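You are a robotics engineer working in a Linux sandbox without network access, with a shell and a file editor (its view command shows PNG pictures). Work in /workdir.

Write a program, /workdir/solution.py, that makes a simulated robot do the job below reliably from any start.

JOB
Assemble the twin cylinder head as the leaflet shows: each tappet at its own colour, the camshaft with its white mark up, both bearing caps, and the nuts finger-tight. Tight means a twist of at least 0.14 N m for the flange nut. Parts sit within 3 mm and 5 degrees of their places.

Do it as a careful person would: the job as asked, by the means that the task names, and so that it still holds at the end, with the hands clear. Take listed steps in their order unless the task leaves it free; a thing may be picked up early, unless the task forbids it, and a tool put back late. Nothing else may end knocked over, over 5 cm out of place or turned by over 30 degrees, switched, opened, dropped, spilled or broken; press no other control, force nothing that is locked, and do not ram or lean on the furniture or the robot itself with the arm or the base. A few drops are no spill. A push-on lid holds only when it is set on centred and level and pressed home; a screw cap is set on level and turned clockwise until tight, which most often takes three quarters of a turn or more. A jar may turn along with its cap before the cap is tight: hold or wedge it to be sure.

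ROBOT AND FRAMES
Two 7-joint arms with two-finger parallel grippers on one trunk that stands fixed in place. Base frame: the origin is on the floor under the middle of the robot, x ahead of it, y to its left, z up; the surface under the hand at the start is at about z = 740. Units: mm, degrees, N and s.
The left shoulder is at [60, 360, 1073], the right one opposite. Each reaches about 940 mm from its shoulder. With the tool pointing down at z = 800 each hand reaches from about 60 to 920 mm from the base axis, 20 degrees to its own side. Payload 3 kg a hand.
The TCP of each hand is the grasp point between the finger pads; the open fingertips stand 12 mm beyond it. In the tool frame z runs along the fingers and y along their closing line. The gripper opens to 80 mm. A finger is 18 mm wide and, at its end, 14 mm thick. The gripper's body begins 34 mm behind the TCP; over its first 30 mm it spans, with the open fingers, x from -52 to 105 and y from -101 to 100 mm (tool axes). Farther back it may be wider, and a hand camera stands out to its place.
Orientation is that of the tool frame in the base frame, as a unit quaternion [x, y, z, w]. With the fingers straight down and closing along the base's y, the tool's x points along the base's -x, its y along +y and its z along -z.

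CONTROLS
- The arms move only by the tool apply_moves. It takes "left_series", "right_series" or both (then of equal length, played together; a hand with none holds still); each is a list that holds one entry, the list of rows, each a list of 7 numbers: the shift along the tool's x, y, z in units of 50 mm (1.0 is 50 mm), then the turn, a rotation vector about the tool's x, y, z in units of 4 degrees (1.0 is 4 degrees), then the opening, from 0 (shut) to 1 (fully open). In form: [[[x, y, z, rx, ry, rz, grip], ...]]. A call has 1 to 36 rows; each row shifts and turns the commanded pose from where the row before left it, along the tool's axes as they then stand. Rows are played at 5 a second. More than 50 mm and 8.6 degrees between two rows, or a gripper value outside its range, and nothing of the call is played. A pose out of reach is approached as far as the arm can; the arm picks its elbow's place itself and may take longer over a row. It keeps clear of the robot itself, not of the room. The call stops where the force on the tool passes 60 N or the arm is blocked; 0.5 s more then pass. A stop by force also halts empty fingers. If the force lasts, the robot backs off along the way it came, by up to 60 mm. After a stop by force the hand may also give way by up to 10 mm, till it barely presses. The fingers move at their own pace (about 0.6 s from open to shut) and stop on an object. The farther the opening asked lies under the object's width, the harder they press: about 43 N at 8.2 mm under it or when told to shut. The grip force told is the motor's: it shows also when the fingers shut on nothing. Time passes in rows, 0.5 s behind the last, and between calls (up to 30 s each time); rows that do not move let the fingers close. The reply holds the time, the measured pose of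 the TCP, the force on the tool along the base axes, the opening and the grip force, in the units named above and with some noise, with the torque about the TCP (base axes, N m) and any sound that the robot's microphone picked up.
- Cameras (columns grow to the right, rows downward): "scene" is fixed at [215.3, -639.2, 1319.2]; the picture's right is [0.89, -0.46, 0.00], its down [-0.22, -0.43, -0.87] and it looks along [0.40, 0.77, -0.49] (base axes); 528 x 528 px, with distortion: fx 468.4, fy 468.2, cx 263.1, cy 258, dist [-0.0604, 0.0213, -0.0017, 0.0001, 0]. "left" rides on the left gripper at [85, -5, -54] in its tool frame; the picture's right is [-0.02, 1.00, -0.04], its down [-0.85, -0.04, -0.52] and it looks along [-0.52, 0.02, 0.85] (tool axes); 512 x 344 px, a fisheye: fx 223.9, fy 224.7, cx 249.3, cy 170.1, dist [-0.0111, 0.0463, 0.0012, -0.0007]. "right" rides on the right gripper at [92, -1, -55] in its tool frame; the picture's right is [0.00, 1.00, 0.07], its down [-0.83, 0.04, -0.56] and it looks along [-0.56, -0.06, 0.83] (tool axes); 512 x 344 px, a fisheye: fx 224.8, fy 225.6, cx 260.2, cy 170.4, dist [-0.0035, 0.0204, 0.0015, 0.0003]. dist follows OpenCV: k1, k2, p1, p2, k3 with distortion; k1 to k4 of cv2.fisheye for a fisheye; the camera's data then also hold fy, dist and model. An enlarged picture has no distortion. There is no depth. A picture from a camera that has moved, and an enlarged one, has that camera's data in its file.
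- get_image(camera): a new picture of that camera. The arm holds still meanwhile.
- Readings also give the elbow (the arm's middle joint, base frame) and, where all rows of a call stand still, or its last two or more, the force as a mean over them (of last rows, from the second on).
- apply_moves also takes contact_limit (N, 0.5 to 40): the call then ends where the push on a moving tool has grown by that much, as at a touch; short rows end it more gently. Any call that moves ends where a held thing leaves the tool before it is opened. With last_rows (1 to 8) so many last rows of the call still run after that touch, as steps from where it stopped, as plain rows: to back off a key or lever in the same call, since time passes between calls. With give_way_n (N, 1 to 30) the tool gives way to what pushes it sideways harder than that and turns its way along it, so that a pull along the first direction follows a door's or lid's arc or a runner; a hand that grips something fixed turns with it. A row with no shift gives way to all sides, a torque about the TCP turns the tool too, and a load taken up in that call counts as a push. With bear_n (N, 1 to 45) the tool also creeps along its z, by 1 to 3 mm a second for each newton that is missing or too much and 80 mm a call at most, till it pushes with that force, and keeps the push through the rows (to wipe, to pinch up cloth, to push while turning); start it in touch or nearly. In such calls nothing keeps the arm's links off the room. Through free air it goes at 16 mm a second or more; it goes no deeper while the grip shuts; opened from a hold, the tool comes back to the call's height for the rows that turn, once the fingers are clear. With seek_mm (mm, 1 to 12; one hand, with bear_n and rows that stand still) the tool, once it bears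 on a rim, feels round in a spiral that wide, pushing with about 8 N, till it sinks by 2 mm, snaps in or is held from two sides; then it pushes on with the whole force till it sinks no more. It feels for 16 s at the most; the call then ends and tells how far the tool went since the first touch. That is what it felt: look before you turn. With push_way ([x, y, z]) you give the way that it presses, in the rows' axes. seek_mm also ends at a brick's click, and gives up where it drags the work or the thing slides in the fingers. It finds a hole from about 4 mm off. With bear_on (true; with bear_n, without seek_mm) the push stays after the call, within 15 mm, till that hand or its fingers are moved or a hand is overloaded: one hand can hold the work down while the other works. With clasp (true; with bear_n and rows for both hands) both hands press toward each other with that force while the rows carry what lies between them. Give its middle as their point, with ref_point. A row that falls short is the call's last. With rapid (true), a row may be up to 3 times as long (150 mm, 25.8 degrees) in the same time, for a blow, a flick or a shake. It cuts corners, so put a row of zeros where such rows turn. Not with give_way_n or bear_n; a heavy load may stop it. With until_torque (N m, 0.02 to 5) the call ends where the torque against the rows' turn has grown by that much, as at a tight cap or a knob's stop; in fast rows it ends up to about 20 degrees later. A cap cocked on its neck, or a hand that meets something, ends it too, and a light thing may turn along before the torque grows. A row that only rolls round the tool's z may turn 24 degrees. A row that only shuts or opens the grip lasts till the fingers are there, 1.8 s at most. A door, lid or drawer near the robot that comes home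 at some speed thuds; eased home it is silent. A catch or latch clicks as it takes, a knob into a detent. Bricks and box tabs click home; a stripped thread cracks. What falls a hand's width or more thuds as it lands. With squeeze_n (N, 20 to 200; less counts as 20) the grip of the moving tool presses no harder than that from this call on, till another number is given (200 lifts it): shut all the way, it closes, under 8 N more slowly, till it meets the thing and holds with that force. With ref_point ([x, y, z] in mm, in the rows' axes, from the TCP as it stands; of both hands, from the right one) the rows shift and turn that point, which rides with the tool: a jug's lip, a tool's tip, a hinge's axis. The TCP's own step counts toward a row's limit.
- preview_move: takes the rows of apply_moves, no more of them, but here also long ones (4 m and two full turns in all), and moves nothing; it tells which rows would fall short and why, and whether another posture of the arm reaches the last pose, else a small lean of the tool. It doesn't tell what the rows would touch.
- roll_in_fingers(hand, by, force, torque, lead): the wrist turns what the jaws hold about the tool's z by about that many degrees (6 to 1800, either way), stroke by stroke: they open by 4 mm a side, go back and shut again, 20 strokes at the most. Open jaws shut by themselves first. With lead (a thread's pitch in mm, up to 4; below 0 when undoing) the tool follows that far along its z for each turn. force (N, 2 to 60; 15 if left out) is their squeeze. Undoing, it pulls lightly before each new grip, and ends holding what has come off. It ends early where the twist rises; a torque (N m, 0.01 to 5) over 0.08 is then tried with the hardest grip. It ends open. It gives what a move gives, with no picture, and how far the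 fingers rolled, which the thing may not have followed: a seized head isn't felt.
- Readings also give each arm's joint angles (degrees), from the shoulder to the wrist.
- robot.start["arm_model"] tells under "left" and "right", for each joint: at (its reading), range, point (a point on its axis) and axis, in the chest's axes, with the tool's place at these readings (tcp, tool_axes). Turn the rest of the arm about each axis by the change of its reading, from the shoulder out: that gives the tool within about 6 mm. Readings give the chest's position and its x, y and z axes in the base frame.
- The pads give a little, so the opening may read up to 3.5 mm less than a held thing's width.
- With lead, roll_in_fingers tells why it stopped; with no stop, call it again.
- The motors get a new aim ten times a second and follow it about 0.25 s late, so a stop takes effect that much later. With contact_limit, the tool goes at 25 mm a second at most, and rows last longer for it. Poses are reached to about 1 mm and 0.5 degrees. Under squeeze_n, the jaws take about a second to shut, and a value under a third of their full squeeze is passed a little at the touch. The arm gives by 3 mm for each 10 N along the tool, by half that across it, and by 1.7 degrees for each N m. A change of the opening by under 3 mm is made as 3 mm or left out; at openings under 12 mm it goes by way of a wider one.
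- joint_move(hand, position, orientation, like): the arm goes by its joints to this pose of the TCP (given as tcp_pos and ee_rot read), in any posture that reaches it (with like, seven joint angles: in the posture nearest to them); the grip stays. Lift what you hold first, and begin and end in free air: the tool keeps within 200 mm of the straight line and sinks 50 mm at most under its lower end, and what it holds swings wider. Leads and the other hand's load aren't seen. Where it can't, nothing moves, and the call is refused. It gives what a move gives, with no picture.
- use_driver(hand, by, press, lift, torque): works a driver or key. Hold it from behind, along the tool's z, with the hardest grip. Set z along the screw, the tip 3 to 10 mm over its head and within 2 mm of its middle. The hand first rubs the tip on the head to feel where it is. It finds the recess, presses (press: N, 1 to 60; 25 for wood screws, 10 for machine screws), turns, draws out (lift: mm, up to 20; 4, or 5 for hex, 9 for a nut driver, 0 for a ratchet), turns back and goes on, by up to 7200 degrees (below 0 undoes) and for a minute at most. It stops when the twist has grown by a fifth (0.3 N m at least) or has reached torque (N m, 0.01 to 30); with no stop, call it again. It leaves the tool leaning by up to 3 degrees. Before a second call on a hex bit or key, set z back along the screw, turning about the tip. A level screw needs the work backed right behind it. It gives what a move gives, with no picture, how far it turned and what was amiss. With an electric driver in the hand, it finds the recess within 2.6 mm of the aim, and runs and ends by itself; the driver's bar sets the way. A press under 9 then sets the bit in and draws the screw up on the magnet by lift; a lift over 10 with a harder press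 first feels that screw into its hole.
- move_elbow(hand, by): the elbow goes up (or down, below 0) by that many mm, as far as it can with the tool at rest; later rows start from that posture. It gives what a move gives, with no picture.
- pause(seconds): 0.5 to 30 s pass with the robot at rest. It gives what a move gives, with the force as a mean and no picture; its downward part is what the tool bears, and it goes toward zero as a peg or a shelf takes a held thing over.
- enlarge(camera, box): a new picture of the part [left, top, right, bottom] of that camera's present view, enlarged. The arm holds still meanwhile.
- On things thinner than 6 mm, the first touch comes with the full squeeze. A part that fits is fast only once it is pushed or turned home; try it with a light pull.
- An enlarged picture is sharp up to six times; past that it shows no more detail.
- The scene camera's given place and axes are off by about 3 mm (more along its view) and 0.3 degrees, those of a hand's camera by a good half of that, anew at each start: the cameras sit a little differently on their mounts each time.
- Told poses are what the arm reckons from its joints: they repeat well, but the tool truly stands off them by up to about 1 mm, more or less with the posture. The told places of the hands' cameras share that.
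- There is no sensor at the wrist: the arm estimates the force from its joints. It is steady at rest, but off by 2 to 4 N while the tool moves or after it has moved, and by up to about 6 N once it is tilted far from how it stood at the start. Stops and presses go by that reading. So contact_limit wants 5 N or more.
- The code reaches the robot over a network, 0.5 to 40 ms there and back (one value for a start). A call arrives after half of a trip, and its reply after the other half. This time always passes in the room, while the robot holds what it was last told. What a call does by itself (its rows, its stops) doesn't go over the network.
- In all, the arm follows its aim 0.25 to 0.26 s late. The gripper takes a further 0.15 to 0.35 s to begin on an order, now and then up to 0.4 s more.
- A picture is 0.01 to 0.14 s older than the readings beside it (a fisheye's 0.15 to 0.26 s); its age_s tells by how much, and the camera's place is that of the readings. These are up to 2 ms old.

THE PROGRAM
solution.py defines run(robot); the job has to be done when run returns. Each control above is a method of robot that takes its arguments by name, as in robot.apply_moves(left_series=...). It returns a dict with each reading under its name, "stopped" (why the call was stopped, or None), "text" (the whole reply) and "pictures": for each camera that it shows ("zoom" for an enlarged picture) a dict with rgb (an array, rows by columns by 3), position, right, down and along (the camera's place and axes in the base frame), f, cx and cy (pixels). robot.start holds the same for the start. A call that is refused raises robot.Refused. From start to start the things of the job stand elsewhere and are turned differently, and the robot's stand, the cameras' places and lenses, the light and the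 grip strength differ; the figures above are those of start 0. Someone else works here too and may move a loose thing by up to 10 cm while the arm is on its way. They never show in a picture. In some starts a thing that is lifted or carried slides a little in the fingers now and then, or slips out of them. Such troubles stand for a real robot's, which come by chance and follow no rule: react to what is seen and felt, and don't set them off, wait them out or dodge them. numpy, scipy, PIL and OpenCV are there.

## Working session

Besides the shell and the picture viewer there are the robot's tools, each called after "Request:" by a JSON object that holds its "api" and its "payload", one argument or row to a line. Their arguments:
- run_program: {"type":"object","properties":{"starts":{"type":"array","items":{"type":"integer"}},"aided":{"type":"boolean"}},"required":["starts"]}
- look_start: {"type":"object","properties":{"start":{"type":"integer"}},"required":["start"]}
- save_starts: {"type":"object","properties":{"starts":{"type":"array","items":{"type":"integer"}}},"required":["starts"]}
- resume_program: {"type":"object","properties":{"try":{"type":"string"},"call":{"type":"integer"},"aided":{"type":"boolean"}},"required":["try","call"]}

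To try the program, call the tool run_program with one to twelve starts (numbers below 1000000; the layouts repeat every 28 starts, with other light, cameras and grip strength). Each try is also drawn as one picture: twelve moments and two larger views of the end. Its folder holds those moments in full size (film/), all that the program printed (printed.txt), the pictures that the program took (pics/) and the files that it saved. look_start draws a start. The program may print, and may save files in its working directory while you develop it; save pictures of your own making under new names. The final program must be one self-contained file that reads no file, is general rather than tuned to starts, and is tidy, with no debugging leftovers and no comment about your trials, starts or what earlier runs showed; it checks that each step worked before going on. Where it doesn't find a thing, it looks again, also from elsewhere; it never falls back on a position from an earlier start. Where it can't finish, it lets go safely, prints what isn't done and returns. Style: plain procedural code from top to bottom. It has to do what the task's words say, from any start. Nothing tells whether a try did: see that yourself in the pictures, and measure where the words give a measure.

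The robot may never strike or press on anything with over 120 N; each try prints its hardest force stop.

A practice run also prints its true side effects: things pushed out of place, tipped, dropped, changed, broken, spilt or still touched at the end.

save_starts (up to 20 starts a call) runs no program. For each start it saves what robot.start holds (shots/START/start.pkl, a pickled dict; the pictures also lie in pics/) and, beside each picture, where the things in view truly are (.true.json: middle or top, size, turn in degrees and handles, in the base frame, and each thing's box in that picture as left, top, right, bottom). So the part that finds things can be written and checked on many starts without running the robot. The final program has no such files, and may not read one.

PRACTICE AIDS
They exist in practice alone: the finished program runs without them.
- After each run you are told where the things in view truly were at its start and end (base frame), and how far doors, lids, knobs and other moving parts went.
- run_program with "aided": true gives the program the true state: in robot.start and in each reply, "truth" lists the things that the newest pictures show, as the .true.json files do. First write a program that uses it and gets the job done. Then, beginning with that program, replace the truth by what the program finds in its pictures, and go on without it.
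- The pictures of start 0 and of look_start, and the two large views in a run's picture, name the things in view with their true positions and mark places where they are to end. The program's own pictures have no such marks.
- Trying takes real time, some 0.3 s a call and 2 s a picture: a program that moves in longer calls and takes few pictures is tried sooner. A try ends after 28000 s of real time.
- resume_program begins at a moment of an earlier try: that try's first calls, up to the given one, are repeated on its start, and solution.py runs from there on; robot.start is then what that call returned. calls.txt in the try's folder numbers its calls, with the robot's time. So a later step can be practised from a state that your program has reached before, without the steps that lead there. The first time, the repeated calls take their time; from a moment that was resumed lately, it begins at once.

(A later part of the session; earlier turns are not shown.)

```bash
cd /workdir; cat w/set.py | head -60; cat w/t44.py; sed -n 1,200p w/debug.py
```

```text
from dev import *
import pickle
def samples(G,old=True):
    g=type('g',(),G)
    for s in (29,35,36):
        d=pickle.load(open(f'/workdir/runs/021_start{s}/data.pkl','rb'));w=pickle.load(open(f'/workdir/runs/021_start{s}/world.pkl','rb'))
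        for x in d:
            if x['tag'] in('far','near'):
                rgb=x['rgb'].astype(np.float32);x['log']=np.log(rgb+.25*float(np.median(rgb))+6)
                x['screens']=[(G['finger_model'](x['gap']),x['tool'])]+w.fixtures+[(p.model,p.pose) for p in w.parts]
                yield s,x['tag'],x,x['thing'],w.scale,w.table
    HP=pickle.load(open('/workdir/w/head.pkl','rb'))
    for s in (HP if old else ()):
        T=truth0(s)
        for v in views(G,s,''):
            if v['tag'].split()[0] in('far','hover') and 'cam' not in v['tag'] and 'head' not in v['tag']:
                t=min(T,key=lambda t:np.linalg.norm(np.array(t['centre'])-v['X']))
                if np.linalg.norm(np.array(t['centre'])-v['X'])<20: yield s,v['tag'].split()[0],v,t,HP[s][2,2],HP[s][2,3]
# where round the head can a part be gripped?
from set import *
import time
G=src(); globals().update(G)
w=pickle.load(open('runs/043_start23/world.pkl','rb')); s=w.scale
for a in w.arms: a.part=None
w.failures=[]; allp=list(w.parts); rng=np.random.default_rng(0)
def feasible(part):
    things=known_things(w,part); gs=list_grips(w,part)
    gs.sort(key=lambda g:g.cost)
    for g in gs:
        if room_for(w,g.arm,body_of(g.arm,g.opening),g.tool,part,1.5)>=1: return True
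    if len(sys.argv)>2:
        def room(g):
            pts=apply(g.tool,body_of(g.arm,g.opening));return min(clearance(pts,things,5),pts[:,2].min()-w.table,clearance(wrist_points(g.arm,g.tool),things,70)-62,wrist_points(g.arm,g.tool)[:,2].min()-62-w.table)
        g=max(gs,key=room);B=body_of(g.arm,g.opening);pts=apply(g.tool,B);r=room(g);idx=np.arange(len(B))
        while len(idx)>1:
            h=idx[:len(idx)//2];idx=h if min(clearance(pts[h],things,5),pts[h,2].min()-w.table)<=r+1e-6 else idx[len(idx)//2:]
        q=inverse(w.head)@part.pose
        print('      ',(q[:3,3]/s).round(),q[:3,2].round(1),'%.1f'%r,to_polar(g.arm,g.tool)[4:].round(),'hand',B[idx[0]].round(),'head',(apply(inverse(w.head),pts[idx[0]])/w.scale).round())
    return False
for kind,way in eval(sys.argv[1]):
    order=['tappet','camshaft','cap','nut']
    base=[p for p in allp if order.index(p.kind)<order.index(kind)]
    m=w.models[kind]; print(kind,way); t=time.time()
    for name,f in (('+x y0',lambda d:(115+d,0)),('+x y-20',lambda d:(115+d,-20)),('+x y50',lambda d:(115+d,50)),('-x y0',lambda d:(-115-d,0)),('-x y-35',lambda d:(-115-d,-35)),('-y x40',lambda d:(40,-62-d)),('-y x95',lambda d:(95,-62-d)),('+y x95',lambda d:(95,62+d))):
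        row=''
        for d in (range(10,50,5) if len(sys.argv)<3 else (12,20,45)):
            T=ways_to_lie(kind)[way]; x,y=f(d); z=6 if abs(x)<=150 and abs(y)<=85 else 0
            spot=apply(w.head,np.array([x,y,z])*s); pose=resting(m,shifted(T[rng.integers(len(T))],spot),spot[2])
            p=SimpleNamespace(kind=kind,model=m,pose=pose,seated=False,colour=None); w.parts=base+[p]
            if clearance(apply(pose,m['edges'][:,:3]),w.fixtures[:1])<-1: row+=' '; continue
            row+='.' if feasible(p) else 'X'
        print('  ',name.ljust(8),row,flush=True)
    print(round(time.time()-t))


# ================================================================ development wrappers
import time as _time, pickle as _pickle, os as _os, traceback as _tb
from PIL import Image as _Image
np.set_printoptions(precision=2, suppress=True, linewidth=200)
_D = dict(n=0, calls=0, t=0, truth=[], world=None, depth=0, pics=0, t0=_time.time(), reply={}, events=[])
def _log(*a):
    with open('debug.txt', 'a') as f: print('%4d %5.0f' % (_D['calls'], _D['t']), '  ' * _D['depth'], *a, file=f)
def _fmt(x):
    if isinstance(x, np.ndarray) and x.shape == (4, 4):
        return 'P(%s y%.1f t%.1f)' % (x[:3, 3].round(1), np.degrees(np.arctan2(-x[0,1],x[1,1])), angle_between(x[:3, 2], UP))
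    if isinstance(x, np.ndarray): return str(x.round(2)) if x.size < 8 else 'arr'
    if isinstance(x, SimpleNamespace):
        if hasattr(x, 'arms'): _D['world'] = x; return ''
        if hasattr(x, 'hand'): return x.hand
        if hasattr(x, 'poses'): return 'seat' + (str(x.poses[0][:3, 3].round(1)) if _D['depth'] == 0 else '')
        if hasattr(x, 'checked'): return '%s %s w%.1f c%.1f' % (x.arm.hand, _fmt(x.tool), x.opening, x.cost)
        return '{' + ' '.join(_fmt(v) for k, v in vars(x).items() if k not in ('model','views')) + '}'
    if isinstance(x, dict): return ''
    if isinstance(x, (list, tuple)): return '(' + ','.join(_fmt(v) for v in x[:4]) + ')'
    if isinstance(x, (float, np.floating)): return '%.2f' % x
    return str(x)
def _trace(name, pre=True):
    if name not in globals(): return
    f = globals()[name]
    def g(*a, **k):
        s = name + ' ' + ' '.join(_fmt(v) for v in a) + ''.join(' %s=%s' % (n, _fmt(v)) for n, v in k.items()); t = _time.process_time()
        if pre: _log(s)
        _D['depth'] += 1
        try: r = f(*a, **k)
        finally: _D['depth'] -= 1
        if name == 'locate_head': _log('  head off', apply(r, a[2].poses[0][:3, 3]) - a[2].poses[0][:3, 3], Rotation.from_matrix(r[:3, :3]).as_rotvec(degrees=True), [round(b[2], 2) for b in _last[-1]['best'].values()]); return r
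        _log(('<' + name) if pre else s, '->', _fmt(r), '[%.1fs]' % (_time.process_time() - t) if _time.process_time() - t > 1 else '')
        if name in _EVENT and (r is None or r is False): _D['events'].append('%s@%d' % (name, _D['calls']))
        return r
    globals()[name] = g
_EVENT = ('pick', 'sits_well', 'tighten', 'travel', 'line_up', 'lower_in', 'look_again', 'measure_held')
for _n in ('inspect align_camshaft measure_head survey go_and_see install pick insert set_down tighten line_up lower_in sits_well search_head press_home').split(): _trace(_n)
for _n in ('find_head find_leaflet identify fit_camshaft find_long_thing travel look_again measure_held locate_head forget seat_error plan_grip').split(): _trace(_n, False)
_fit = fit; _picture = picture; _last = []
def picture(*a, **k):
    _flush()
    v = _picture(*a, **k); v['id'] = _D['calls']; v['best'] = {}; _last.append(v)
    if _D.get('keep'): _pickle.dump({k: x for k, x in v.items() if k in ('f','fy','cx','cy','pose','tool','fisheye')} | dict(truth=_D['truth'], gap=a[1].gap), open('v%04d.pkl' % v['id'], 'wb'))
    return v
def fit(model, pose, views, *a, **k):
    r = _fit(model, pose, views, *a, **k)
    for v in views:
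        key = len(model['edges'])
        if 'best' in v and r[1] >= v['best'].get(key, (0, 0, 0.2))[2]: v['best'][key] = (model, r[0], r[1], v['pose'], list(v['screens']))
    return r
_note = note
def note(arm, reply, resync=False):
    aim = arm.aim; r = _note(arm, reply, resync)
    if not r and not reply['stopped'] and not resync: _log('  ! short', arm.hand, (arm.tool - aim)[:3, 3], round(turn_between(arm.tool, aim), 1), reply[arm.hand + '_joint angles'], reply['text'].split('chest axes')[-1].split('\n')[1:])
    return r
_sf = set_fingers
def set_fingers(arm, o):
    _sf(arm, o)
    if o == 0: _log('  shut', arm.gap, _D['reply'][arm.hand + '_finger_force'])
_refit = refit
def refit(part, pose, views, slack, axes=np.eye(3)):
    r = _refit(part, pose, views, slack, axes); b = views[0].get('best', {}).get(len(part.model['edges']), (0, 0, 0))[2]
    _log('  refit', part.kind, '%.2f' % b, None if r is None else ((r - pose)[:3, 3] @ axes, Rotation.from_matrix(r[:3, :3] @ pose[:3, :3].T).as_rotvec(degrees=True) @ axes).__repr__().replace('array', '').replace(' ', ''))
    return r
def _flush(keep=3):
    while len(_last) > keep:
        v = _last.pop(0); im = np.ascontiguousarray(v['rgb']).copy()
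        for j, (m, T, s, P, sc) in enumerate(v['best'].values()):
            w = dict(v, pose=P, screens=sc); c = [(0, 255, 0), (255, 0, 255), (0, 255, 255)][j % 3]
            for u in project(w, visible_edges(m, T, w)[0]): cv2.circle(im, (int(u[0] * 8), int(u[1] * 8)), 7, c, -1, cv2.LINE_AA, 3)
            cv2.putText(im, '%.2f' % s, (70 + 60 * j, 18), 0, .6, c, 2)
        cv2.putText(im, '%d' % v['id'], (2, 18), 0, .6, (255, 255, 0), 2)
        _Image.fromarray(im).save('o%04d.jpg' % v['id'], quality=80)
class _Robot:
    def __init__(self, r): self._r = r
    def __getattr__(self, n):
        x = getattr(self._r, n)
        if n in ('start', 'Refused'): return x
        def g(**k):
            if n == 'apply_moves' and '_hook' in globals(): _hook(self._r, k)
            r = x(**k); _D['calls'] += 1; _D['t'] = r.get('time_s', _D['t']); _D['truth'] = r.get('truth', _D['truth'])
            h = k.get('hand') or ('left' if 'left_series' in k else 'right')
            if h + '_joint angles' in r:
                _D['reply'] = r
                with open('joints.txt', 'a') as f: print([_D['calls'], n, h, r[h + '_joint angles'], r[h + '_elbow'], r[h + '_tcp_pos'], r[h + '_ee_rot']], file=f)
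            if n == 'preview_move':
                if any('fall short' in q for q in r): _log('  preview:', r['text'][:230].replace('\n', ' '))
            elif n not in ('enlarge', 'get_image') and (r['stopped'] or n != 'apply_moves' or (len(k) > 1 and k.get('contact_limit') != 9)):
                _log('  *', n, {a: b for a, b in k.items() if 'series' not in a}, r[h + '_tcp_pos'], 'F', r[h + '_contact_force'], 'gap', r[h + '_finger_gap'], r['text'].split('chest axes')[-1].split('\n')[1:])
            elif 'heard' in r['text']: _log('  * heard', r['text'].split('heard')[1][:60])
            return r
        return g
_assemble = assemble
def assemble(world):
    try: _assemble(world)
    except Exception: _log(_tb.format_exc()); raise
_run = run
def run(robot):
    try: _run(_Robot(robot))
    except Exception as e: print(''.join(_tb.format_exception(e)[-2:])[-300:]); _log(_tb.format_exc())
    finally:
        _flush(0); w = _D['world']
        if w is not None and hasattr(w, 'head'):
            if _D['truth']:
                T = [t for c in ('scene', 'left', 'right') for t in robot.get_image(camera=c).get('truth', [])]
                T = {(t['name'], tuple(t['centre'])): t for t in _D['truth'] + T if t['name'] != 'leaflet'}; E = {}
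                for t in T.values():
                    kind = t['name'].split()[-1]; c = np.array(t['centre'])
                    P = [apply(s.poses[0], (-14 * w.scale * (kind == 'camshaft'), 0, 0)) for s in w.seats if s.kind == kind and (s.colour or '') in t['name']]
                    if P: E.setdefault(kind, []).append((min(np.linalg.norm(p - c) for p in P), t['tilt']))
                print('TRUE', *['%s%d %.1f/%d' % (k[:3], len(e), *np.max(e, 0)) for k, e in E.items()])
            _log('head', _fmt(w.head), w.scale, [_fmt(p) for _, p in w.fixtures[1:]])
            for p in w.parts: _log(_fmt(p), (apply(inverse(w.head), p.pose[:3, 3]) / w.scale).round(1))
            _Image.fromarray((w.bare[::-1, ::-1] * 255).astype(np.uint8)).save('bare.png')
            for a in w.arms: a.robot = None; a.lens = {k: v for k, v in a.lens.items() if k != 'log'}
            w.bare_head = [{k: x for k, x in v.items() if k not in ('log', 'best')} for v in w.bare_head]
            _pickle.dump(w, open('world.pkl', 'wb'))
        print('real %.0f cpu %.0f' % (_time.time() - _D['t0'], _time.process_time()), *_D['events'])
```

```bash
cd /workdir; cat src/f_survey.py; grep -n "cap" runs/048_start101/debug.txt | head -20 | cut -c1-260
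```

```text
# ---------------------------------------------------------------- getting to know the work place

ROUGH_TABLE_Z = 740.0  # serves until the head is measured
EYE_HEIGHT = 420
STATIONS = ((0, -130), (-270, -70), (270, -70), (200, 90), (-200, 90), (0, 110), (430, -20), (-430, -20),
            (150, -220), (-150, -220), (400, 220), (-400, 220), (620, 60), (-620, 60))
NEEDED = {"tappet": 4, "camshaft": 1, "cap": 2, "nut": 4}


def over_head(world, x, y, z=0):
    return apply(world.head, (x, y, z))


def spot_head(world, model):
    """Look over the table from one place after another until the head shows."""
    for x, y in itertools.product((490, 620, 380), (130, -130, 400, -400)):
        target = np.array([x + 70, y, world.table])
        arm = go_and_see(world, np.array([x, y, world.table + EYE_HEIGHT]), target)
        view = picture(world, arm, target, 250)
        pose, score = find_head(model, view, world.table)
        if score > 0.35:
            return pose, view
    raise RuntimeError("the cylinder head is nowhere to be seen")


def measure_head(world):
    """Find the head's pose, the scale of the set, the colours' order and the leaflet."""
    model = head_model()
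    pose, first = spot_head(world, model)
    arm = min(world.arms, key=lambda arm: np.linalg.norm(arm.shoulder - pose[:3, 3]))
    close, wide = [], []
    for x, y in ((-150, -90), (150, -90), (130, 70), (-130, 70)):
        middle = apply(pose, (0, 0, RIM_Z))
        go_and_see(world, apply(pose, (x, y, 0)) + EYE_HEIGHT * UP, apply(pose, (x / 2, 70, 0)), [arm])
        close.append(dict(picture(world, arm, middle, 150), arm=arm))
        wide.append(picture(world, arm, apply(pose, (x / 2, 70, 0)), 290))
        starts = [magnified(pose, factor, first["pose"][:3, 3]) for factor in np.arange(0.94, 1.07, 0.02)]
        pose, _ = max((fit(model, start, [first] + close, (5, 5, 10, 0, 0, 2, 0.04), (8, 5, 3))
                       for start in starts), key=lambda result: result[1])
    pose, score = fit(model, pose, close, (3, 3, 5, 0, 0, 1, 0.02), (3, 1.5, 1.5))
    world.colours = [max((colour_at(view, apply(pose, patch_points(x))) for view in close),
                         key=lambda result: result[1])[0] for x in BORE_X]
    if score < 0.3 or set(world.colours) != set(COLOURS):
        raise RuntimeError("the cylinder head does not look as expected")
    world.scale, world.table, world.bare_head = pose[2, 2], pose[2, 3], close
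    world.head = magnified(pose, 1 / world.scale, pose[:3, 3])
    world.models = {name: scaled(make(), world.scale) for name, make in (
        ("head", head_model), ("rest", rest_model), ("tappet", tappet_model), ("camshaft", camshaft_model),
        ("cap", cap_model), ("nut", nut_model))}
    world.fixtures.append((world.models["head"], world.head))
    measure_leaflet(world, wide)


def measure_leaflet(world, views):
    """Add the leaflet to the things that the hands must keep clear of, with a wide margin if it shows badly."""
    shades = []
    for view in views:
        view["screens"] = view["fingers"] + world.fixtures
        bare, palest = map_table(world, view), view["log"].min(2)
        white = ndimage.grey_closing(palest, 25) > np.median(palest[bare] if bare.any() else palest) + 0.5
        shade = np.where(bare, -1, white & ~silhouette(view, view["screens"], 4))
        shades.append(cv2.GaussianBlur(shade.astype(np.float32), (0, 0), 4))
    pose, score = find_leaflet(world.head, views, shades)
    scale = np.linalg.norm(pose[:3, 0])
    model = scaled(leaflet_model(4 if score > 0.4 else 25), scale)
    world.fixtures.append((model, magnified(pose, 1 / scale, pose[:3, 3])))


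def map_table(world, view):
    """Add the bare table that a view shows to the map; gives its pixels."""
    round_head = apply(world.head, lattice((-250, 250), (-140, 80), (0, 0), 10).reshape(-1, 3))
    bare = bare_pixels(view, np.vstack([round_head, GRID[world.bare] + world.table * UP]))
    world.bare |= on_grid(view, bare, world.table)
    return bare


def add_part(world, kind, pose, view):
    part = SimpleNamespace(kind=kind, model=world.models[kind], pose=pose, seated=False)
    part.colour = tappet_colour(part, view)
    world.parts.append(part)


def forget(world, part, doubtful=False):
    """Strike a loose part off the list, so that it is looked for anew."""
    world.parts = [other for other in world.parts if other is not part or part.seated]
    world.last_seen = np.r_[part.pose[:2, 3], world.table]
    if doubtful:
        world.doubts.append(part.pose)


def is_mirage(world, pose):
    """Whether a part seen at this very place has come to nothing time and again."""
    return sum(distance(doubt, pose) < 15 for doubt in world.doubts) >= 3


def missing(world):
    return [kind for kind, count in NEEDED.items() if sum(part.kind == kind for part in world.parts) < count]


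def find_camshaft(world, arm, view, bare):
    """Look for the camshaft at the large spots of a view, on its rest and on the head."""
    model = world.models["camshaft"]
    spots = list(large_spots(view, odd_pixels(view, bare), world.table + 28)[:3])
    if world.rest is not None:
        spots += [apply(world.rest, (0, 0, REST_Z * world.scale)), over_head(world, 0, 0, SADDLE_Z * world.scale)]
    for spot in spots:
        pose, score = find_long_thing(model, view, spot, 70)
        if score > 0.2:
            close = picture(world, arm, apply(pose, SHAFT_MIDDLE), 160)
            pose, score = fit_camshaft(model, pose, close)
            if score > 0.36:
                add_part(world, "camshaft", pose, close)
                return


def find_rest(world, arm, view, bare):
    """Add the camshaft's rest to the things that the hands must keep clear of."""
    spots = [part.pose[:3, 3] for part in world.parts if part.kind == "camshaft"]
    for spot in spots + list(large_spots(view, odd_pixels(view, bare), world.table)[:2]):
        spot = np.r_[spot[:2], world.table]
        if in_picture(view, spot, 40):
            pose, score = find_long_thing(world.models["rest"], picture(world, arm, spot, 170), spot, 100)
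            if score > 0.48:
                world.rest = pose
                world.fixtures.append((world.models["rest"], pose))
                return


def look_over_table(world, arm, target, radius):
    """From where the hand stands, map the table round a target and name what lies there."""
    view = picture(world, arm, target, radius)
    bare = map_table(world, view)
    if "camshaft" in missing(world):
        find_camshaft(world, arm, view, bare)
    if world.rest is None and "camshaft" not in missing(world):
        view["screens"] = view["fingers"] + known_things(world)
        find_rest(world, arm, view, bare)
    models = {kind: world.models[kind] for kind in ("tappet", "cap", "nut")}
    tried = []
    while set(missing(world)) & set(models) and len(tried) < 18:
        view["screens"] = view["fingers"] + known_things(world)
        spots = [spot for spot in small_spots(view, odd_pixels(view, bare), world.table)
                 if np.linalg.norm(spot - target) < radius and all(np.linalg.norm(spot - old) > 22 for old in tried)]
        if not spots:
            return
        tried.append(spots[0])
        close = picture(world, arm, spots[0] + 10 * UP, 75)
        found = identify(models, close, spots[0], 30)
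        if found and not is_mirage(world, found[1]):
            add_part(world, *found, close)


def look_as_before(world, earlier, point, radius):
    """A new picture from where an earlier one was taken."""
    arm = earlier["arm"]
    arm.opening = 80.0
    make_way(world, arm)
    if not travel(world, arm, earlier["tool"]):
        travel(world, arm, earlier["tool"])
    return picture(world, arm, point, radius)


def search_head(world):
    """Look for missing parts on and round the head, by what has changed since it was bare."""
    middle = over_head(world, 0, 0, RIM_Z * world.scale)
    views = [look_as_before(world, earlier, middle, 150) for earlier in world.bare_head]
    known = [(part.model, part.pose) for part in world.parts]
    changes = [new_edges(view, earlier, middle[2] - 20) * ~silhouette(view, known, 4)
               for view, earlier in zip(views, world.bare_head)]
    blots = [cv2.GaussianBlur(change, (0, 0), 3) for change in changes]
    for spot in changed_spots(world.head, views, changes)[:5]:
        kinds = [kind for kind in missing(world) if kind != "camshaft"]
        if not kinds:
            return
        near = spot + ring(8, 6)
        shown = [in_sight(view, near).mean() * sample(view, near, blot).mean() for view, blot in zip(views, blots)]
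        pair = []
        for k in np.argsort(shown)[-2:]:
            close = look_as_before(world, world.bare_head[k], spot, 60)
            pair.append(dict(close, unchanged=sample(views[k], level_under(close, spot[2]), blots[k])[..., 0] < 0.05))
        for kind in kinds:
            pose = find_tumbled(kind, world.models[kind], pair, spot)
            if pose is not None and not is_mirage(world, pose):
                add_part(world, kind, pose, pair[1])
                break


def survey(world):
    """Look for every part that is not accounted for, first where one was last seen."""
    stations = [over_head(world, x, y) for x, y in STATIONS]
    if world.last_seen is not None:
        stations = sorted(stations + [world.last_seen], key=lambda at: np.linalg.norm(at - world.last_seen))
    for count, station in enumerate(stations, 1):
        if not missing(world):
            return
        try:
            arm = go_and_see(world, station + EYE_HEIGHT * UP, station)
        except RuntimeError:
            continue
        look_over_table(world, arm, station, 240)
        if count == (2 if world.last_seen is not None else len(stations)) and missing(world):
            search_head(world)


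30:  37    53    identify   [ 617.51 -229.16  745.42] 30 -> (cap,P([ 591.1 -213.4  754. ] y23.0 t0.3)) [1.9s]
34:  41    53    identify   [576.92  -9.27 745.42] 30 -> (cap,P([558.6  -9.3 756. ] y175.2 t93.5)) [1.6s]
48:  55    96    identify   [ 779.44 -350.08  745.42] 30 -> (cap,P([ 776.9 -347.8  753.5] y132.1 t0.5)) [2.4s]
223: 161   267  {cap P([ 591.1 -213.4  754. ] y23.0 t0.3) False None} [ 192.4 -117.9    8.6]
225: 161   267  {cap P([558.6  -9.3 756. ] y175.2 t93.5) False None} [ -10.5 -168.    10.7]
229: 161   267  {cap P([ 776.9 -347.8  753.5] y132.1 t0.5) False None} [312.   80.7   8.2]
```

```bash
cd /workdir; cat src/d_finding.py; sed -n 20,60p runs/048_start101/debug.txt | cut -c1-200; rm -f w/m.png; python3 w/mont.py w/m.png 3 0.8 runs/048_start101/o003[3-6].jpg runs/048_start101/o0041.jpg runs/048_start101/o0144.jpg
```

```text
# ---------------------------------------------------------------- finding things in pictures

LEAST_SCORE = {"tappet": 0.39, "camshaft": 0.3, "cap": 0.41, "nut": 0.34}
HUES = {"red": 0, "yellow": 50, "green": 135, "blue": 220}


def colour_match(rgb, colour):
    """How well pixels show one of the four marking colours, from 0 to 1."""
    pixels = np.asarray(rgb, np.float32)
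    hue, saturation, value = cv2.cvtColor(pixels.reshape(-1, 1, 3), cv2.COLOR_RGB2HSV)[:, 0].T
    width = 22 if colour in ("red", "yellow") else 40
    match = (np.exp(-(wrap(hue - HUES[colour]) / width) ** 4) * np.clip((saturation - 0.15) / 0.25, 0, 1)
             * np.clip(value * saturation / 20, 0, 1))
    return match.reshape(pixels.shape[:-1])


def colour_at(view, points):
    """The marking colour that shows best at these points, and how well."""
    rgb = sample(view, points, view["rgb"])
    matches = [colour_match(rgb, colour).mean() for colour in COLOURS]
    return COLOURS[np.argmax(matches)], max(matches)


def patch_points(x):
    """Points on the colour patch beside the bore at x."""
    return block(x + np.arange(-6, 7, 3), (-59, -57), (RIM_Z,))


def head_guesses(view, table):
    """Poses of the head that would explain a row of the four colours, the likeliest first."""
    maps = {colour: cv2.GaussianBlur(colour_match(view["rgb"], colour), (0, 0), 2.5) for colour in COLOURS}
    spots = []
    for colour in ("green", "blue"):
        _, _, stats, centres = cv2.connectedComponentsWithStats((maps[colour] > 0.2).astype(np.uint8))
        spots.append(on_level(view, centres[(stats[:, 4] > 25) & (stats[:, 4] < 3000)], table + RIM_Z))
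    patches = np.array([(x, -61, RIM_Z - 4) for x in BORE_X])
    guesses = []
    for green, blue in itertools.product(*spots):
        for order in itertools.permutations(COLOURS):
            along = (blue - green) / (BORE_X[order.index("blue")] - BORE_X[order.index("green")])
            scale = np.linalg.norm(along)
            if not 0.8 < scale < 1.2:
                continue
            pose = frame(yaw=np.degrees(np.arctan2(along[1], along[0]))) @ np.diag([scale] * 3 + [1])
            pose[:3, 3] = green - apply(pose, patches[order.index("green")])
            match = min(sample(view, apply(pose, [patch]), maps[colour]).item()
                        for patch, colour in zip(patches, order))
            if match > 0.15:
                guesses.append((match, pose))
    return [pose for _, pose in sorted(guesses, key=lambda guess: -guess[0])[:8]]


def find_head(model, view, table):
    """The head's pose, scale included, in one view, and how well it fits."""
    poses = [pose @ frame((0, -61, 0), yaw) @ np.diag([scale, scale, scale, 1]) @ frame((0, 61, 0))
             for pose in head_guesses(view, table) for yaw in (-4, 0, 4) for scale in (0.96, 1.04)]
    fits = [fit(model, pose, [view], (5, 5, 0, 0, 0, 4, 0.05), (10, 6, 4, 3))
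            for _, pose in scan(model, poses, view, 3, 15)[:3]]
    return max(fits, key=lambda result: result[1], default=(None, 0.0))


def resting(model, pose, level):
    """The pose lowered or raised until the model touches the level."""
    return shifted(pose, UP * (level - apply(pose, model["corners"])[:, 2].min()))


def ways_to_lie(kind):
    """For each face or edge that a small part can lie on, its turns about the vertical."""
    faces = {"tappet": [(0, 0, 15), (90, 0, 360), (180, 0, 15)],
             "nut": [(0, 0, 60), (100, 30, 360), (94, 0, 360), (180, 0, 60)],
             "cap": [(0, 0, 180), (90, 0, 180), (180, 0, 180), (270, 0, 180)]}[kind]
    return [[frame(yaw=yaw, pitch=pitch) @ frame(yaw=spin) for yaw in range(0, turn, 6 if kind == "cap" else 15)]
            for pitch, spin, turn in faces]


def silhouette(view, things, grow=0):
    """The pixels that these models cover."""
    mask = np.zeros(view["rgb"].shape[:2], np.uint8)
    for model, pose in things:
        for solid in model["solids"]:
            pixels = np.clip(project(view, apply(pose, solid["corners"])), -2e4, 2e4)
            cv2.fillConvexPoly(mask, cv2.convexHull(pixels.round().astype(np.int32)), 1)
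    return cv2.dilate(mask, disc(grow)) > 0


def disc(radius):
    return cv2.getStructuringElement(cv2.MORPH_ELLIPSE, (2 * round(radius) + 1,) * 2)


def tappet_end(model, pose, view):
    """The colour on the end of a tappet that faces the camera, and whether the pose has that as its top."""
    facing = unit(view["pose"][:3, 3] - pose[:3, 3]) @ pose[:3, 2]
    end = np.sign(facing) * model["corners"][:, 2].max()
    points = apply(pose, lathe([(5, end), (10, end)]))
    points = points[in_sight(view, points)]
    if abs(facing) < 0.17 or len(points) < 8:
        return None, None
    rgb = np.median(sample(view, points, view["rgb"]), 0) + 4
    hue, saturation, _ = cv2.cvtColor(np.float32([[rgb]]), cv2.COLOR_RGB2HSV)[0, 0]
    colour = min(COLOURS, key=lambda colour: abs(wrap(hue - HUES[colour])))
    return (colour if saturation > 0.38 else None), facing > 0


def tappet_colour(part, view):
    """The colour of a tappet that stands upright; in the shade of any other pose it is not to be trusted."""
    upright = part.kind == "tappet" and part.pose[2, 2] > 0.7
    return tappet_end(part.model, part.pose, view)[0] if upright else None


def shines_lengthwise(model, pose, view):
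    """Whether the side of a lying tappet shows the stripes of light that run along a polished cylinder."""
    radius, _, top = model["corners"].max(0)
    side = apply(pose, [ring(radius, z) for z in top * np.linspace(-0.6, 0.6, 5)])
    facing = unit(side[2] - pose[:3, 3]) @ unit(view["pose"][:3, 3] - pose[:3, 3]) > 0.45
    light = sample(view, side[:, facing])[..., 2]
    return light.mean(0).std() > max(0.15, 2 * light.mean(1).std())


def shows_proper_face(model, pose, view):
    """Whether a cap shows the even top or the shaded arch that this pose turns to the camera."""
    facing = unit(view["pose"][:3, 3] - pose[:3, 3]) @ pose[:3, 2]
    face = np.sign(facing) * model["corners"][:, 2].max()
    points = apply(pose, lattice((-5, 5), (-17, 17), (face, face), 2)[:, :, 0])
    if abs(facing) < 0.55 or not in_sight(view, points.reshape(-1, 3)).all():
        return True
    light = np.median(sample(view, points).mean(2), 0)
    return (abs(light[2:] - light[:-2]).max() > 0.3) == (facing < 0)


def looks_right(kind, model, pose, view):
    """Whether the colours agree: a gleaming brass nut, a grey cap, a bright tappet coloured on its top alone."""
    if kind == "tappet":
        colour, top = tappet_end(model, pose, view)
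        return top in (None, colour is not None) and (abs(pose[2, 2]) > 0.5 or shines_lengthwise(model, pose, view))
    rgb = view["rgb"][silhouette(view, [(model, pose)])]
    core = view["log"][silhouette(view, [(scaled(model, 0.7), pose)])]
    if len(core) < 10:
        return False
    brass = np.mean(colour_match(rgb, "yellow") * (rgb.min(1) < 0.55 * rgb.max(1)))
    if kind == "nut":
        return brass > 0.25 and core.mean(1).std() > 0.13
    return brass < 0.6 and (kind == "camshaft" or shows_proper_face(model, pose, view))


def weight_of_match(model, pose, view, score):
    """The length of the edges that a fit explains beyond chance, in mm."""
    points = visible_edges(model, pose, view)[0]
    cells = project(view, points) * pixel_size(view, pose[:3, 3]) // 3
    return 3 * len(np.unique(cells, axis=0)) * (score - 0.2)


def could_lie(model, pose, view):
    """Whether a part at this pose is mostly in sight and not inside a known thing."""
    seen, facing = (len(visible_edges(model, pose, view, screened)[0]) for screened in (True, False))
    return seen > 0.55 * facing and clearance(apply(pose, 0.5 * model["edges"][:, :3]), view["screens"]) > -1.5


def settle(kind, model, start, view):
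    """Fit a part from a pose in which it lies flat; it may turn out to be propped up on something."""
    tilt = 5 if rolls(kind, start) else 1
    pose, score = fit(model, start, [view], (2, 2, 1, tilt, tilt, 6), (2.5, 1.5, 1))
    if 0.22 < score < 0.55:
        propped, better = fit(model, pose, [view], (4, 4, 5, 10, 10, 6), (5, 3, 2, 1.5, 1))
        if better - 0.1 > score:
            return propped, better - 0.1
    return pose, score


def rolls(kind, pose):
    """Whether this is a round part lying on its side."""
    return kind in ("tappet", "nut") and abs(pose[2, 2]) < 0.5


def identify(models, view, spot, radius):
    """The small part that lies on the level of a spot and near it: its kind and pose, or None."""
    matches = []
    known = 0.7 * silhouette(view, view["screens"], 3)
    for kind, model in models.items():
        for turns in ways_to_lie(kind):
            poses = [resting(model, shifted(turn, spot), spot[2]) for turn in turns]
            best = [pose for _, pose in scan(model, poses, view, 1.2 if kind == "cap" else 0.8, radius, known)[:6]]
            for start in best + [end_for_end(pose) for pose in best] if rolls(kind, turns[0]) else best[:4]:
                pose, score = settle(kind, model, start, view)
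                if score > LEAST_SCORE[kind] and could_lie(model, pose, view) and looks_right(kind, model, pose, view):
                    matches.append((weight_of_match(model, pose, view, score), kind, pose))
    return max(matches, key=lambda match: match[0])[1:] if matches else None


def refit(part, pose, views, slack, axes=np.eye(3)):
    """A part's pose near the expected one, or None if it does not show there."""
    starts = [pose]
    for k, side in itertools.product(np.nonzero(np.array(slack) >= 2)[0], (-1.5, 1.5)):
        change = np.eye(6)[k] * side * slack[k]
        starts.append(shifted(pose, axes @ change[:3]))
        starts[-1][:3, :3] = Rotation.from_rotvec(axes @ change[3:], degrees=True).as_matrix() @ pose[:3, :3]
    best, found = LEAST_SCORE[part.kind], None
    for start, spin in itertools.product(starts, (0, -20, 20) if part.kind == "nut" else (0,)):
        fitted, score = fit(part.model, start @ frame(yaw=spin), views, slack, (4, 2, 1, 1), axes)
        if score > best:
            best, found = score + 0.02, fitted
    return found


def find_long_thing(model, view, spot, radius):
    """The pose of the camshaft or its rest, lying level near a spot, and how well it fits."""
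    poses = [frame(spot, yaw) for yaw in range(0, 360, 3)]
    fits = [fit(model, pose, [view], (5, 5, 1, 0, 0, 3), (6, 3, 2))
            for _, pose in scan(model, poses, view, 2, radius, 0.7 * silhouette(view, view["screens"], 2))[:8]]
    return max(fits, key=lambda result: result[1], default=(None, 0.0))


def find_mark(model, pose, view):
    """The roll from this pose of the camshaft at which its white mark shows, or None."""
    scale = model["corners"][:, 0].min() / -140
    rim = apply(pose, scale * np.array([ring(21.3, x, count=360, phase=90)[:, [2, 0, 1]] for x in (-137, -135, -133)]))
    light = sample(view, rim).min(2).mean(0)
    inside, left, right = (np.roll(ndimage.uniform_filter1d(light, size, mode="wrap"), by)
                           for size, by in ((13, 0), (3, 13), (3, -13)))
    facing = np.sum(unit(rim[1] - rim[1].mean(0)) * unit(view["pose"][:3, 3] - rim[1]), 1) > 0.4
    contrast = (inside - np.maximum(left, right)) * facing * in_sight(view, rim[1])
    return wrap(contrast.argmax()) if contrast.max() > 0.42 else None


def fit_camshaft(model, pose, view):
    """The camshaft's pose from a rough one that may be rolled or the wrong way round, and its score."""
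    starts = []
    for turn in (np.eye(4), frame(2 * SHAFT_MIDDLE, 180), frame(yaw=180)):
        poses = [pose @ turn @ frame(yaw=yaw, pitch=pitch, roll=roll)
                 for yaw in (-1.5, 1.5) for pitch in (-5, 0, 5) for roll in range(0, 360, 20)]
        starts += [start for _, start in scan(model, poses, view, 1.5, 25)[:4]]
    for _ in range(3):
        fits = [fit(model, start, [view], (3, 3, 6, 12, 4, 2), (5, 3, 2, 1.5), start[:3, :3]) for start in starts]
        pose, score = max(fits, key=lambda result: result[1], default=(pose, 0.0))
        mark = find_mark(model, pose, view)
        starts = [pose @ frame(roll=roll) for roll in (range(0, 360, 20) if mark is None else [mark])]
    return pose, score


# ---------------------------------------------------------------- the table top

CELL = 5
GRID = lattice((100, 1300), (-1100, 1100), (0, 0), CELL)[:, :, 0]


def on_grid(view, mask, table):
    """A picture's mask carried over to the cells of the table."""
    cells = GRID + table * UP
    return in_picture(view, cells) & (sample(view, cells, mask.astype(np.float32))[..., 0] > 0.5)


def roughness(image):
    return np.linalg.norm([ndimage.gaussian_filter(image, (1.2, 1.2, 0), order)
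                           for order in ((1, 0, 0), (0, 1, 0))], axis=(0, 3))


def bare_pixels(view, known):
    """The pixels that show nothing but table top, grown from points known to do so."""
    pixels = project(view, known[in_picture(view, known)]).round().astype(int)
    covered = silhouette(view, view["screens"], 1)
    seeds = tuple(pixels[~covered[pixels[:, 1], pixels[:, 0]]].T[::-1])
    if len(seeds[0]) < 20:
        return np.zeros_like(covered)
    tint = unit(cv2.GaussianBlur(view["rgb"].astype(np.float32), (0, 0), 1.2) + 4)
    table = unit(np.median(tint[seeds], 0))
    alike = np.linalg.norm(tint - table, axis=2) < max(0.06, 0.45 * np.linalg.norm(table - 3 ** -0.5))
    labels, _ = ndimage.label(ndimage.binary_opening(alike & ~covered & (roughness(view["log"]) < 0.06)))
    counts = np.bincount(labels[seeds], minlength=labels.max() + 1)
    return (labels > 0) & (counts[labels] > 10)


def odd_pixels(view, bare):
    """How much each pixel on the table differs from its top, where no known thing accounts for it."""
    top = np.zeros(bare.shape, np.uint8)
    if bare.any():
        cv2.fillConvexPoly(top, cv2.convexHull(cv2.findNonZero(bare.astype(np.uint8))), 1)
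    weight = cv2.GaussianBlur(bare.astype(np.float32), (0, 0), 12)[..., None]
    ground = cv2.GaussianBlur(view["log"] * bare[..., None], (0, 0), 12) / (weight + 1e-6)
    odd = np.minimum(np.linalg.norm(view["log"] - ground, axis=2), 0.8)
    return cv2.GaussianBlur(odd * ((top > 0) & ~bare & ~silhouette(view, view["screens"], 3)), (0, 0), 3.5)


def large_spots(view, odd, level):
    """The middles of the large odd patches, the largest first."""
    _, _, stats, centres = cv2.connectedComponentsWithStats((odd > 0.25).astype(np.uint8))
    order = 1 + np.argsort(-stats[1:, 4])
    return on_level(view, centres[order[stats[order, 4] > 1800]], level)


def small_spots(view, odd, level):
    """Points of the table where a small part may lie, the likeliest first."""
    rows, columns = np.nonzero((odd > 0.25) & (odd == ndimage.maximum_filter(odd, 15)))
    order = np.argsort(-odd[rows, columns])
    return on_level(view, np.c_[columns, rows][order], level + 10) - 10 * UP


def new_edges(view, earlier, level):
    """How strongly each pixel shows an edge that an earlier view from the same place lacks, from 0 to 1."""
    before = ndimage.maximum_filter(roughness(sample(earlier, level_under(view, level))), 5)
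    return np.clip((roughness(view["log"]) - 1.2 * before - 0.02) / 0.06, 0, 1)


def changed_spots(head, views, changes):
    """Points on and round the head where the views agree that something is new, the likeliest first."""
    points = apply(head, lattice((-172, 172), (-104, 104), (8, 160), 4))
    votes = [sample(view, points, cv2.GaussianBlur(change, (0, 0), 7))[..., 0] for view, change in zip(views, changes)]
    near = np.max(votes, 0) > 0.1
    seen = np.array([in_sight(view, points[near]) for view in views])
    points, agreed = points[near], np.sum(np.sqrt(np.array(votes)[:, near]) * seen, 0) / (seen.sum(0) + 0.7)
    spots = []
    while agreed.max(initial=0) > 0.2:
        spots.append(points[agreed.argmax()])
        agreed[np.linalg.norm(points - spots[-1], axis=1) < 28] = 0
    return spots


def all_turns(kind):
    """Orientations that cover every way in which a part can be caught."""
    spins = {"tappet": (0,), "nut": (0, 30), "cap": range(0, 180, 12)}[kind]
    return [frame(yaw=yaw, pitch=pitch) @ frame(yaw=spin) for pitch in range(0, 181, 15) for spin in spins
            for yaw in np.linspace(0, 360, 1 + int(23 * np.sin(np.radians(pitch))), endpoint=False)]


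def find_tumbled(kind, model, views, spot):
    """The pose of a part that lies anyhow near a spot, from two views, or None."""
    poses = [shifted(turn, spot) for turn in all_turns(kind)]
    cell, radius = (1.5, 30) if kind == "cap" else (1.0, 22)
    guesses, matches = [], []
    for view in views:
        fits = [fit(model, start, [view], (3, 3, 5, 8, 8, 8), (4, 2.5, 1.5, 1))
                for _, start in scan(model, poses, view, cell, radius, view["unchanged"])[:20]]
        for pose, _ in sorted(fits, key=lambda result: -weight_of_match(model, result[0], view, result[1]))[:6]:
            ray = unit((pose - view["pose"])[:3, 3])
            guesses.append(max((fit(model, shifted(pose, depth * ray), views, (3, 3, 5, 3, 3, 3), (3, 2, 1))
                                for depth in range(-18, 19, 6)), key=lambda result: result[1])[0])
    for pose in guesses + [guess @ frame(pitch=180) for guess in guesses]:
        scores = [fit(model, pose, [view], (1, 1, 1, 1, 1, 1), (2, 1, 1))[1] for view in views]
        weight = sum(weight_of_match(model, pose, view, score) for view, score in zip(views, scores)
                     if looks_right(kind, model, pose, view))
        if weight > 0 and np.mean(scores) > LEAST_SCORE[kind] and any(could_lie(model, pose, view) for view in views):
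            matches.append((weight, pose))
    return max(matches, key=lambda match: match[0], default=(0, None))[1]


def find_leaflet(head, views, shades):
    """The leaflet's pose, scale included, and how well it fits; shades are 1 where white and -1 on bare table."""
    slope = frame(roll=60)
    sheet = apply(slope, lattice((-195, 195), (15, 282), (0, 0), 50).reshape(-1, 3))
    beside = np.vstack([apply(slope, block((-235, 235), range(0, 200, 40), (0,))),
                        block(range(-200, 201, 40), (-20,), (0,))])
    feet = apply(head, lattice((-500, 500), (60, 460), (0, 0), 20).reshape(-1, 3))
    guesses = []
    for yaw in heading(head) + np.arange(-40, 41, 4):
        match = 0
        for (view, shade), (points, weight) in itertools.product(zip(views, shades), ((sheet, 1), (beside, -0.6))):
            points = feet[:, None] + apply(frame(yaw=yaw), points)
            match += weight * np.mean(sample(view, points, shade)[..., 0] * in_picture(view, points), 1)
        guesses.append((match.max(), frame(feet[match.argmax()], yaw)))
    model = leaflet_model()
    return max((fit(model, pose, views, (15, 10, 2, 1, 0, 3, 0.04), (30, 15, 8, 4))
                for _, pose in sorted(guesses, key=lambda guess: -guess[0])[:6]), key=lambda result: result[1])


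  29    38    find_leaflet P([723.3 -33.6 745.4] y-94.8 t0.0) (,,,) (arr,arr,arr,arr) -> (P([883.7   0.5 746.4] y-99.5 t0.1),0.83) 
  29    38  <measure_head -> None [8.3s]
  29    38  survey 
  29    38    go_and_see  [ 593.8   -22.63 1165.42] [593.8  -22.63 745.42]
  32    53      travel  right P([ 634.4  -61.8 1082.9] y-40.0 t156.0) -> True 
  32    53    <go_and_see -> right 
  33    53    find_long_thing   [551.38  17.69 773.42] 70 -> (P([543.3 -18.5 774.3] y-94.7 t0.0),0.52) 
  34    53    fit_camshaft  P([543.3 -18.5 774.3] y-94.7 t0.0)  -> (P([544.  -18.6 775.6] y-94.7 t0.7),0.59) [2.2s]
  35    53    find_long_thing   [543.96 -18.57 745.42] 100 -> (P([543.4 -18.5 744.8] y-94.8 t0.0),0.74) 
  36    53    identify   [572.58 153.15 745.42] 30 -> (tappet,P([554.  158.9 758.5] y-1.0 t0.1)) [1.8s]
  37    53    identify   [ 617.51 -229.16  745.42] 30 -> (cap,P([ 591.1 -213.4  754. ] y23.0 t0.3)) [1.9s]
  38    53    identify   [ 606.7  -190.72  745.42] 30 -> None [1.3s]
  39    53    identify   [ 729.49 -204.82  745.42] 30 -> (nut,P([ 728.3 -207.3  752.3] y29.6 t0.1)) [2.1s]
  40    53    identify   [584.09  74.26 745.42] 30 -> None [1.7s]
  41    53    identify   [576.92  -9.27 745.42] 30 -> (cap,P([558.6  -9.3 756. ] y175.2 t93.5)) [1.6s]
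  41    53    go_and_see  [ 676.31  241.37 1165.42] [676.31 241.37 745.42]
  42    73      travel  right P([ 330.2 -520.  1122.8] y-0.0 t180.0) -> True 
  44    78      travel  left P([ 710.7  290.8 1080. ] y60.0 t156.0) -> True 
  44    78    <go_and_see -> left 
  46    78    identify   [793.78 223.99 745.42] 30 -> (tappet,P([789.6 225.2 758.6] y-0.0 t0.1)) [1.4s]
  47    78    identify   [766.43 292.06 745.42] 30 -> (tappet,P([763.1 290.9 758.6] y-0.0 t0.3)) [1.5s]
  48    78    identify   [611.33 263.35 745.42] 30 -> (tappet,P([592.4 264.9 758.1] y-0.0 t0.2)) [1.4s]
  49    78    identify   [577.98 167.98 745.42] 30 -> None [1.3s]
  50    78    identify   [790.04 284.07 745.42] 30 -> None [1.4s]
  50    78    go_and_see  [ 630.86 -296.72 1165.42] [ 630.86 -296.72  745.42]
  51    91      travel  left P([ 330.   520.  1122.8] y-0.0 t180.0) -> True 
  53    96      travel  right P([ 671.5 -335.8 1082.9] y-40.0 t156.0) -> True 
  53    96    <go_and_see -> right 
  55    96    identify   [ 779.44 -350.08  745.42] 30 -> (cap,P([ 776.9 -347.8  753.5] y132.1 t0.5)) [2.4s]
  56    96    identify   [ 625.45 -235.72  745.42] 30 -> None [1.5s]
  57    96    identify   [ 616.43 -211.26  745.42] 30 -> None [1.8s]
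  58    96    identify   [ 631.92 -321.27  745.42] 30 -> (nut,P([ 626.3 -319.7  752.4] y29.4 t0.0)) [2.1s]
  59    96    identify   [ 555.44 -381.73  745.42] 30 -> (nut,P([ 552.3 -383.5  752.3] y27.9 t0.2)) [2.7s]
  60    96    identify   [ 618.88 -370.31  745.42] 30 -> (nut,P([ 618.5 -372.   752.3] y32.3 t0.2)) [2.7s]
  60    96  <survey -> None [37.0s]
  60    96  install  seat[728.3  25.6 834.9]
  60    96    pick  ({tappet P([554.  158.9 758.5] y-1.0 t0.1) False red}) seat
  61   115        travel  right P([ 330.2 -520.  1122.8] y-0.0 t180.0) -> True 
  62   115      plan_grip  ({tappet P([554.  158.9 758.5] y-1.0 t0.1) False red}) seat -> left P([554.  158.9 771.5] y-61.0 t180.0) w39.5 c2.2 [1.1s]
  63   121      travel  left P([554.  158.9 831.5] y-61.0 t180.0) -> True 
  64   121        identify   [553.95 158.88 745.59] 10 -> (tappet,P([552.9 161.2 757.2] y-0.7 t0.0)) 
```

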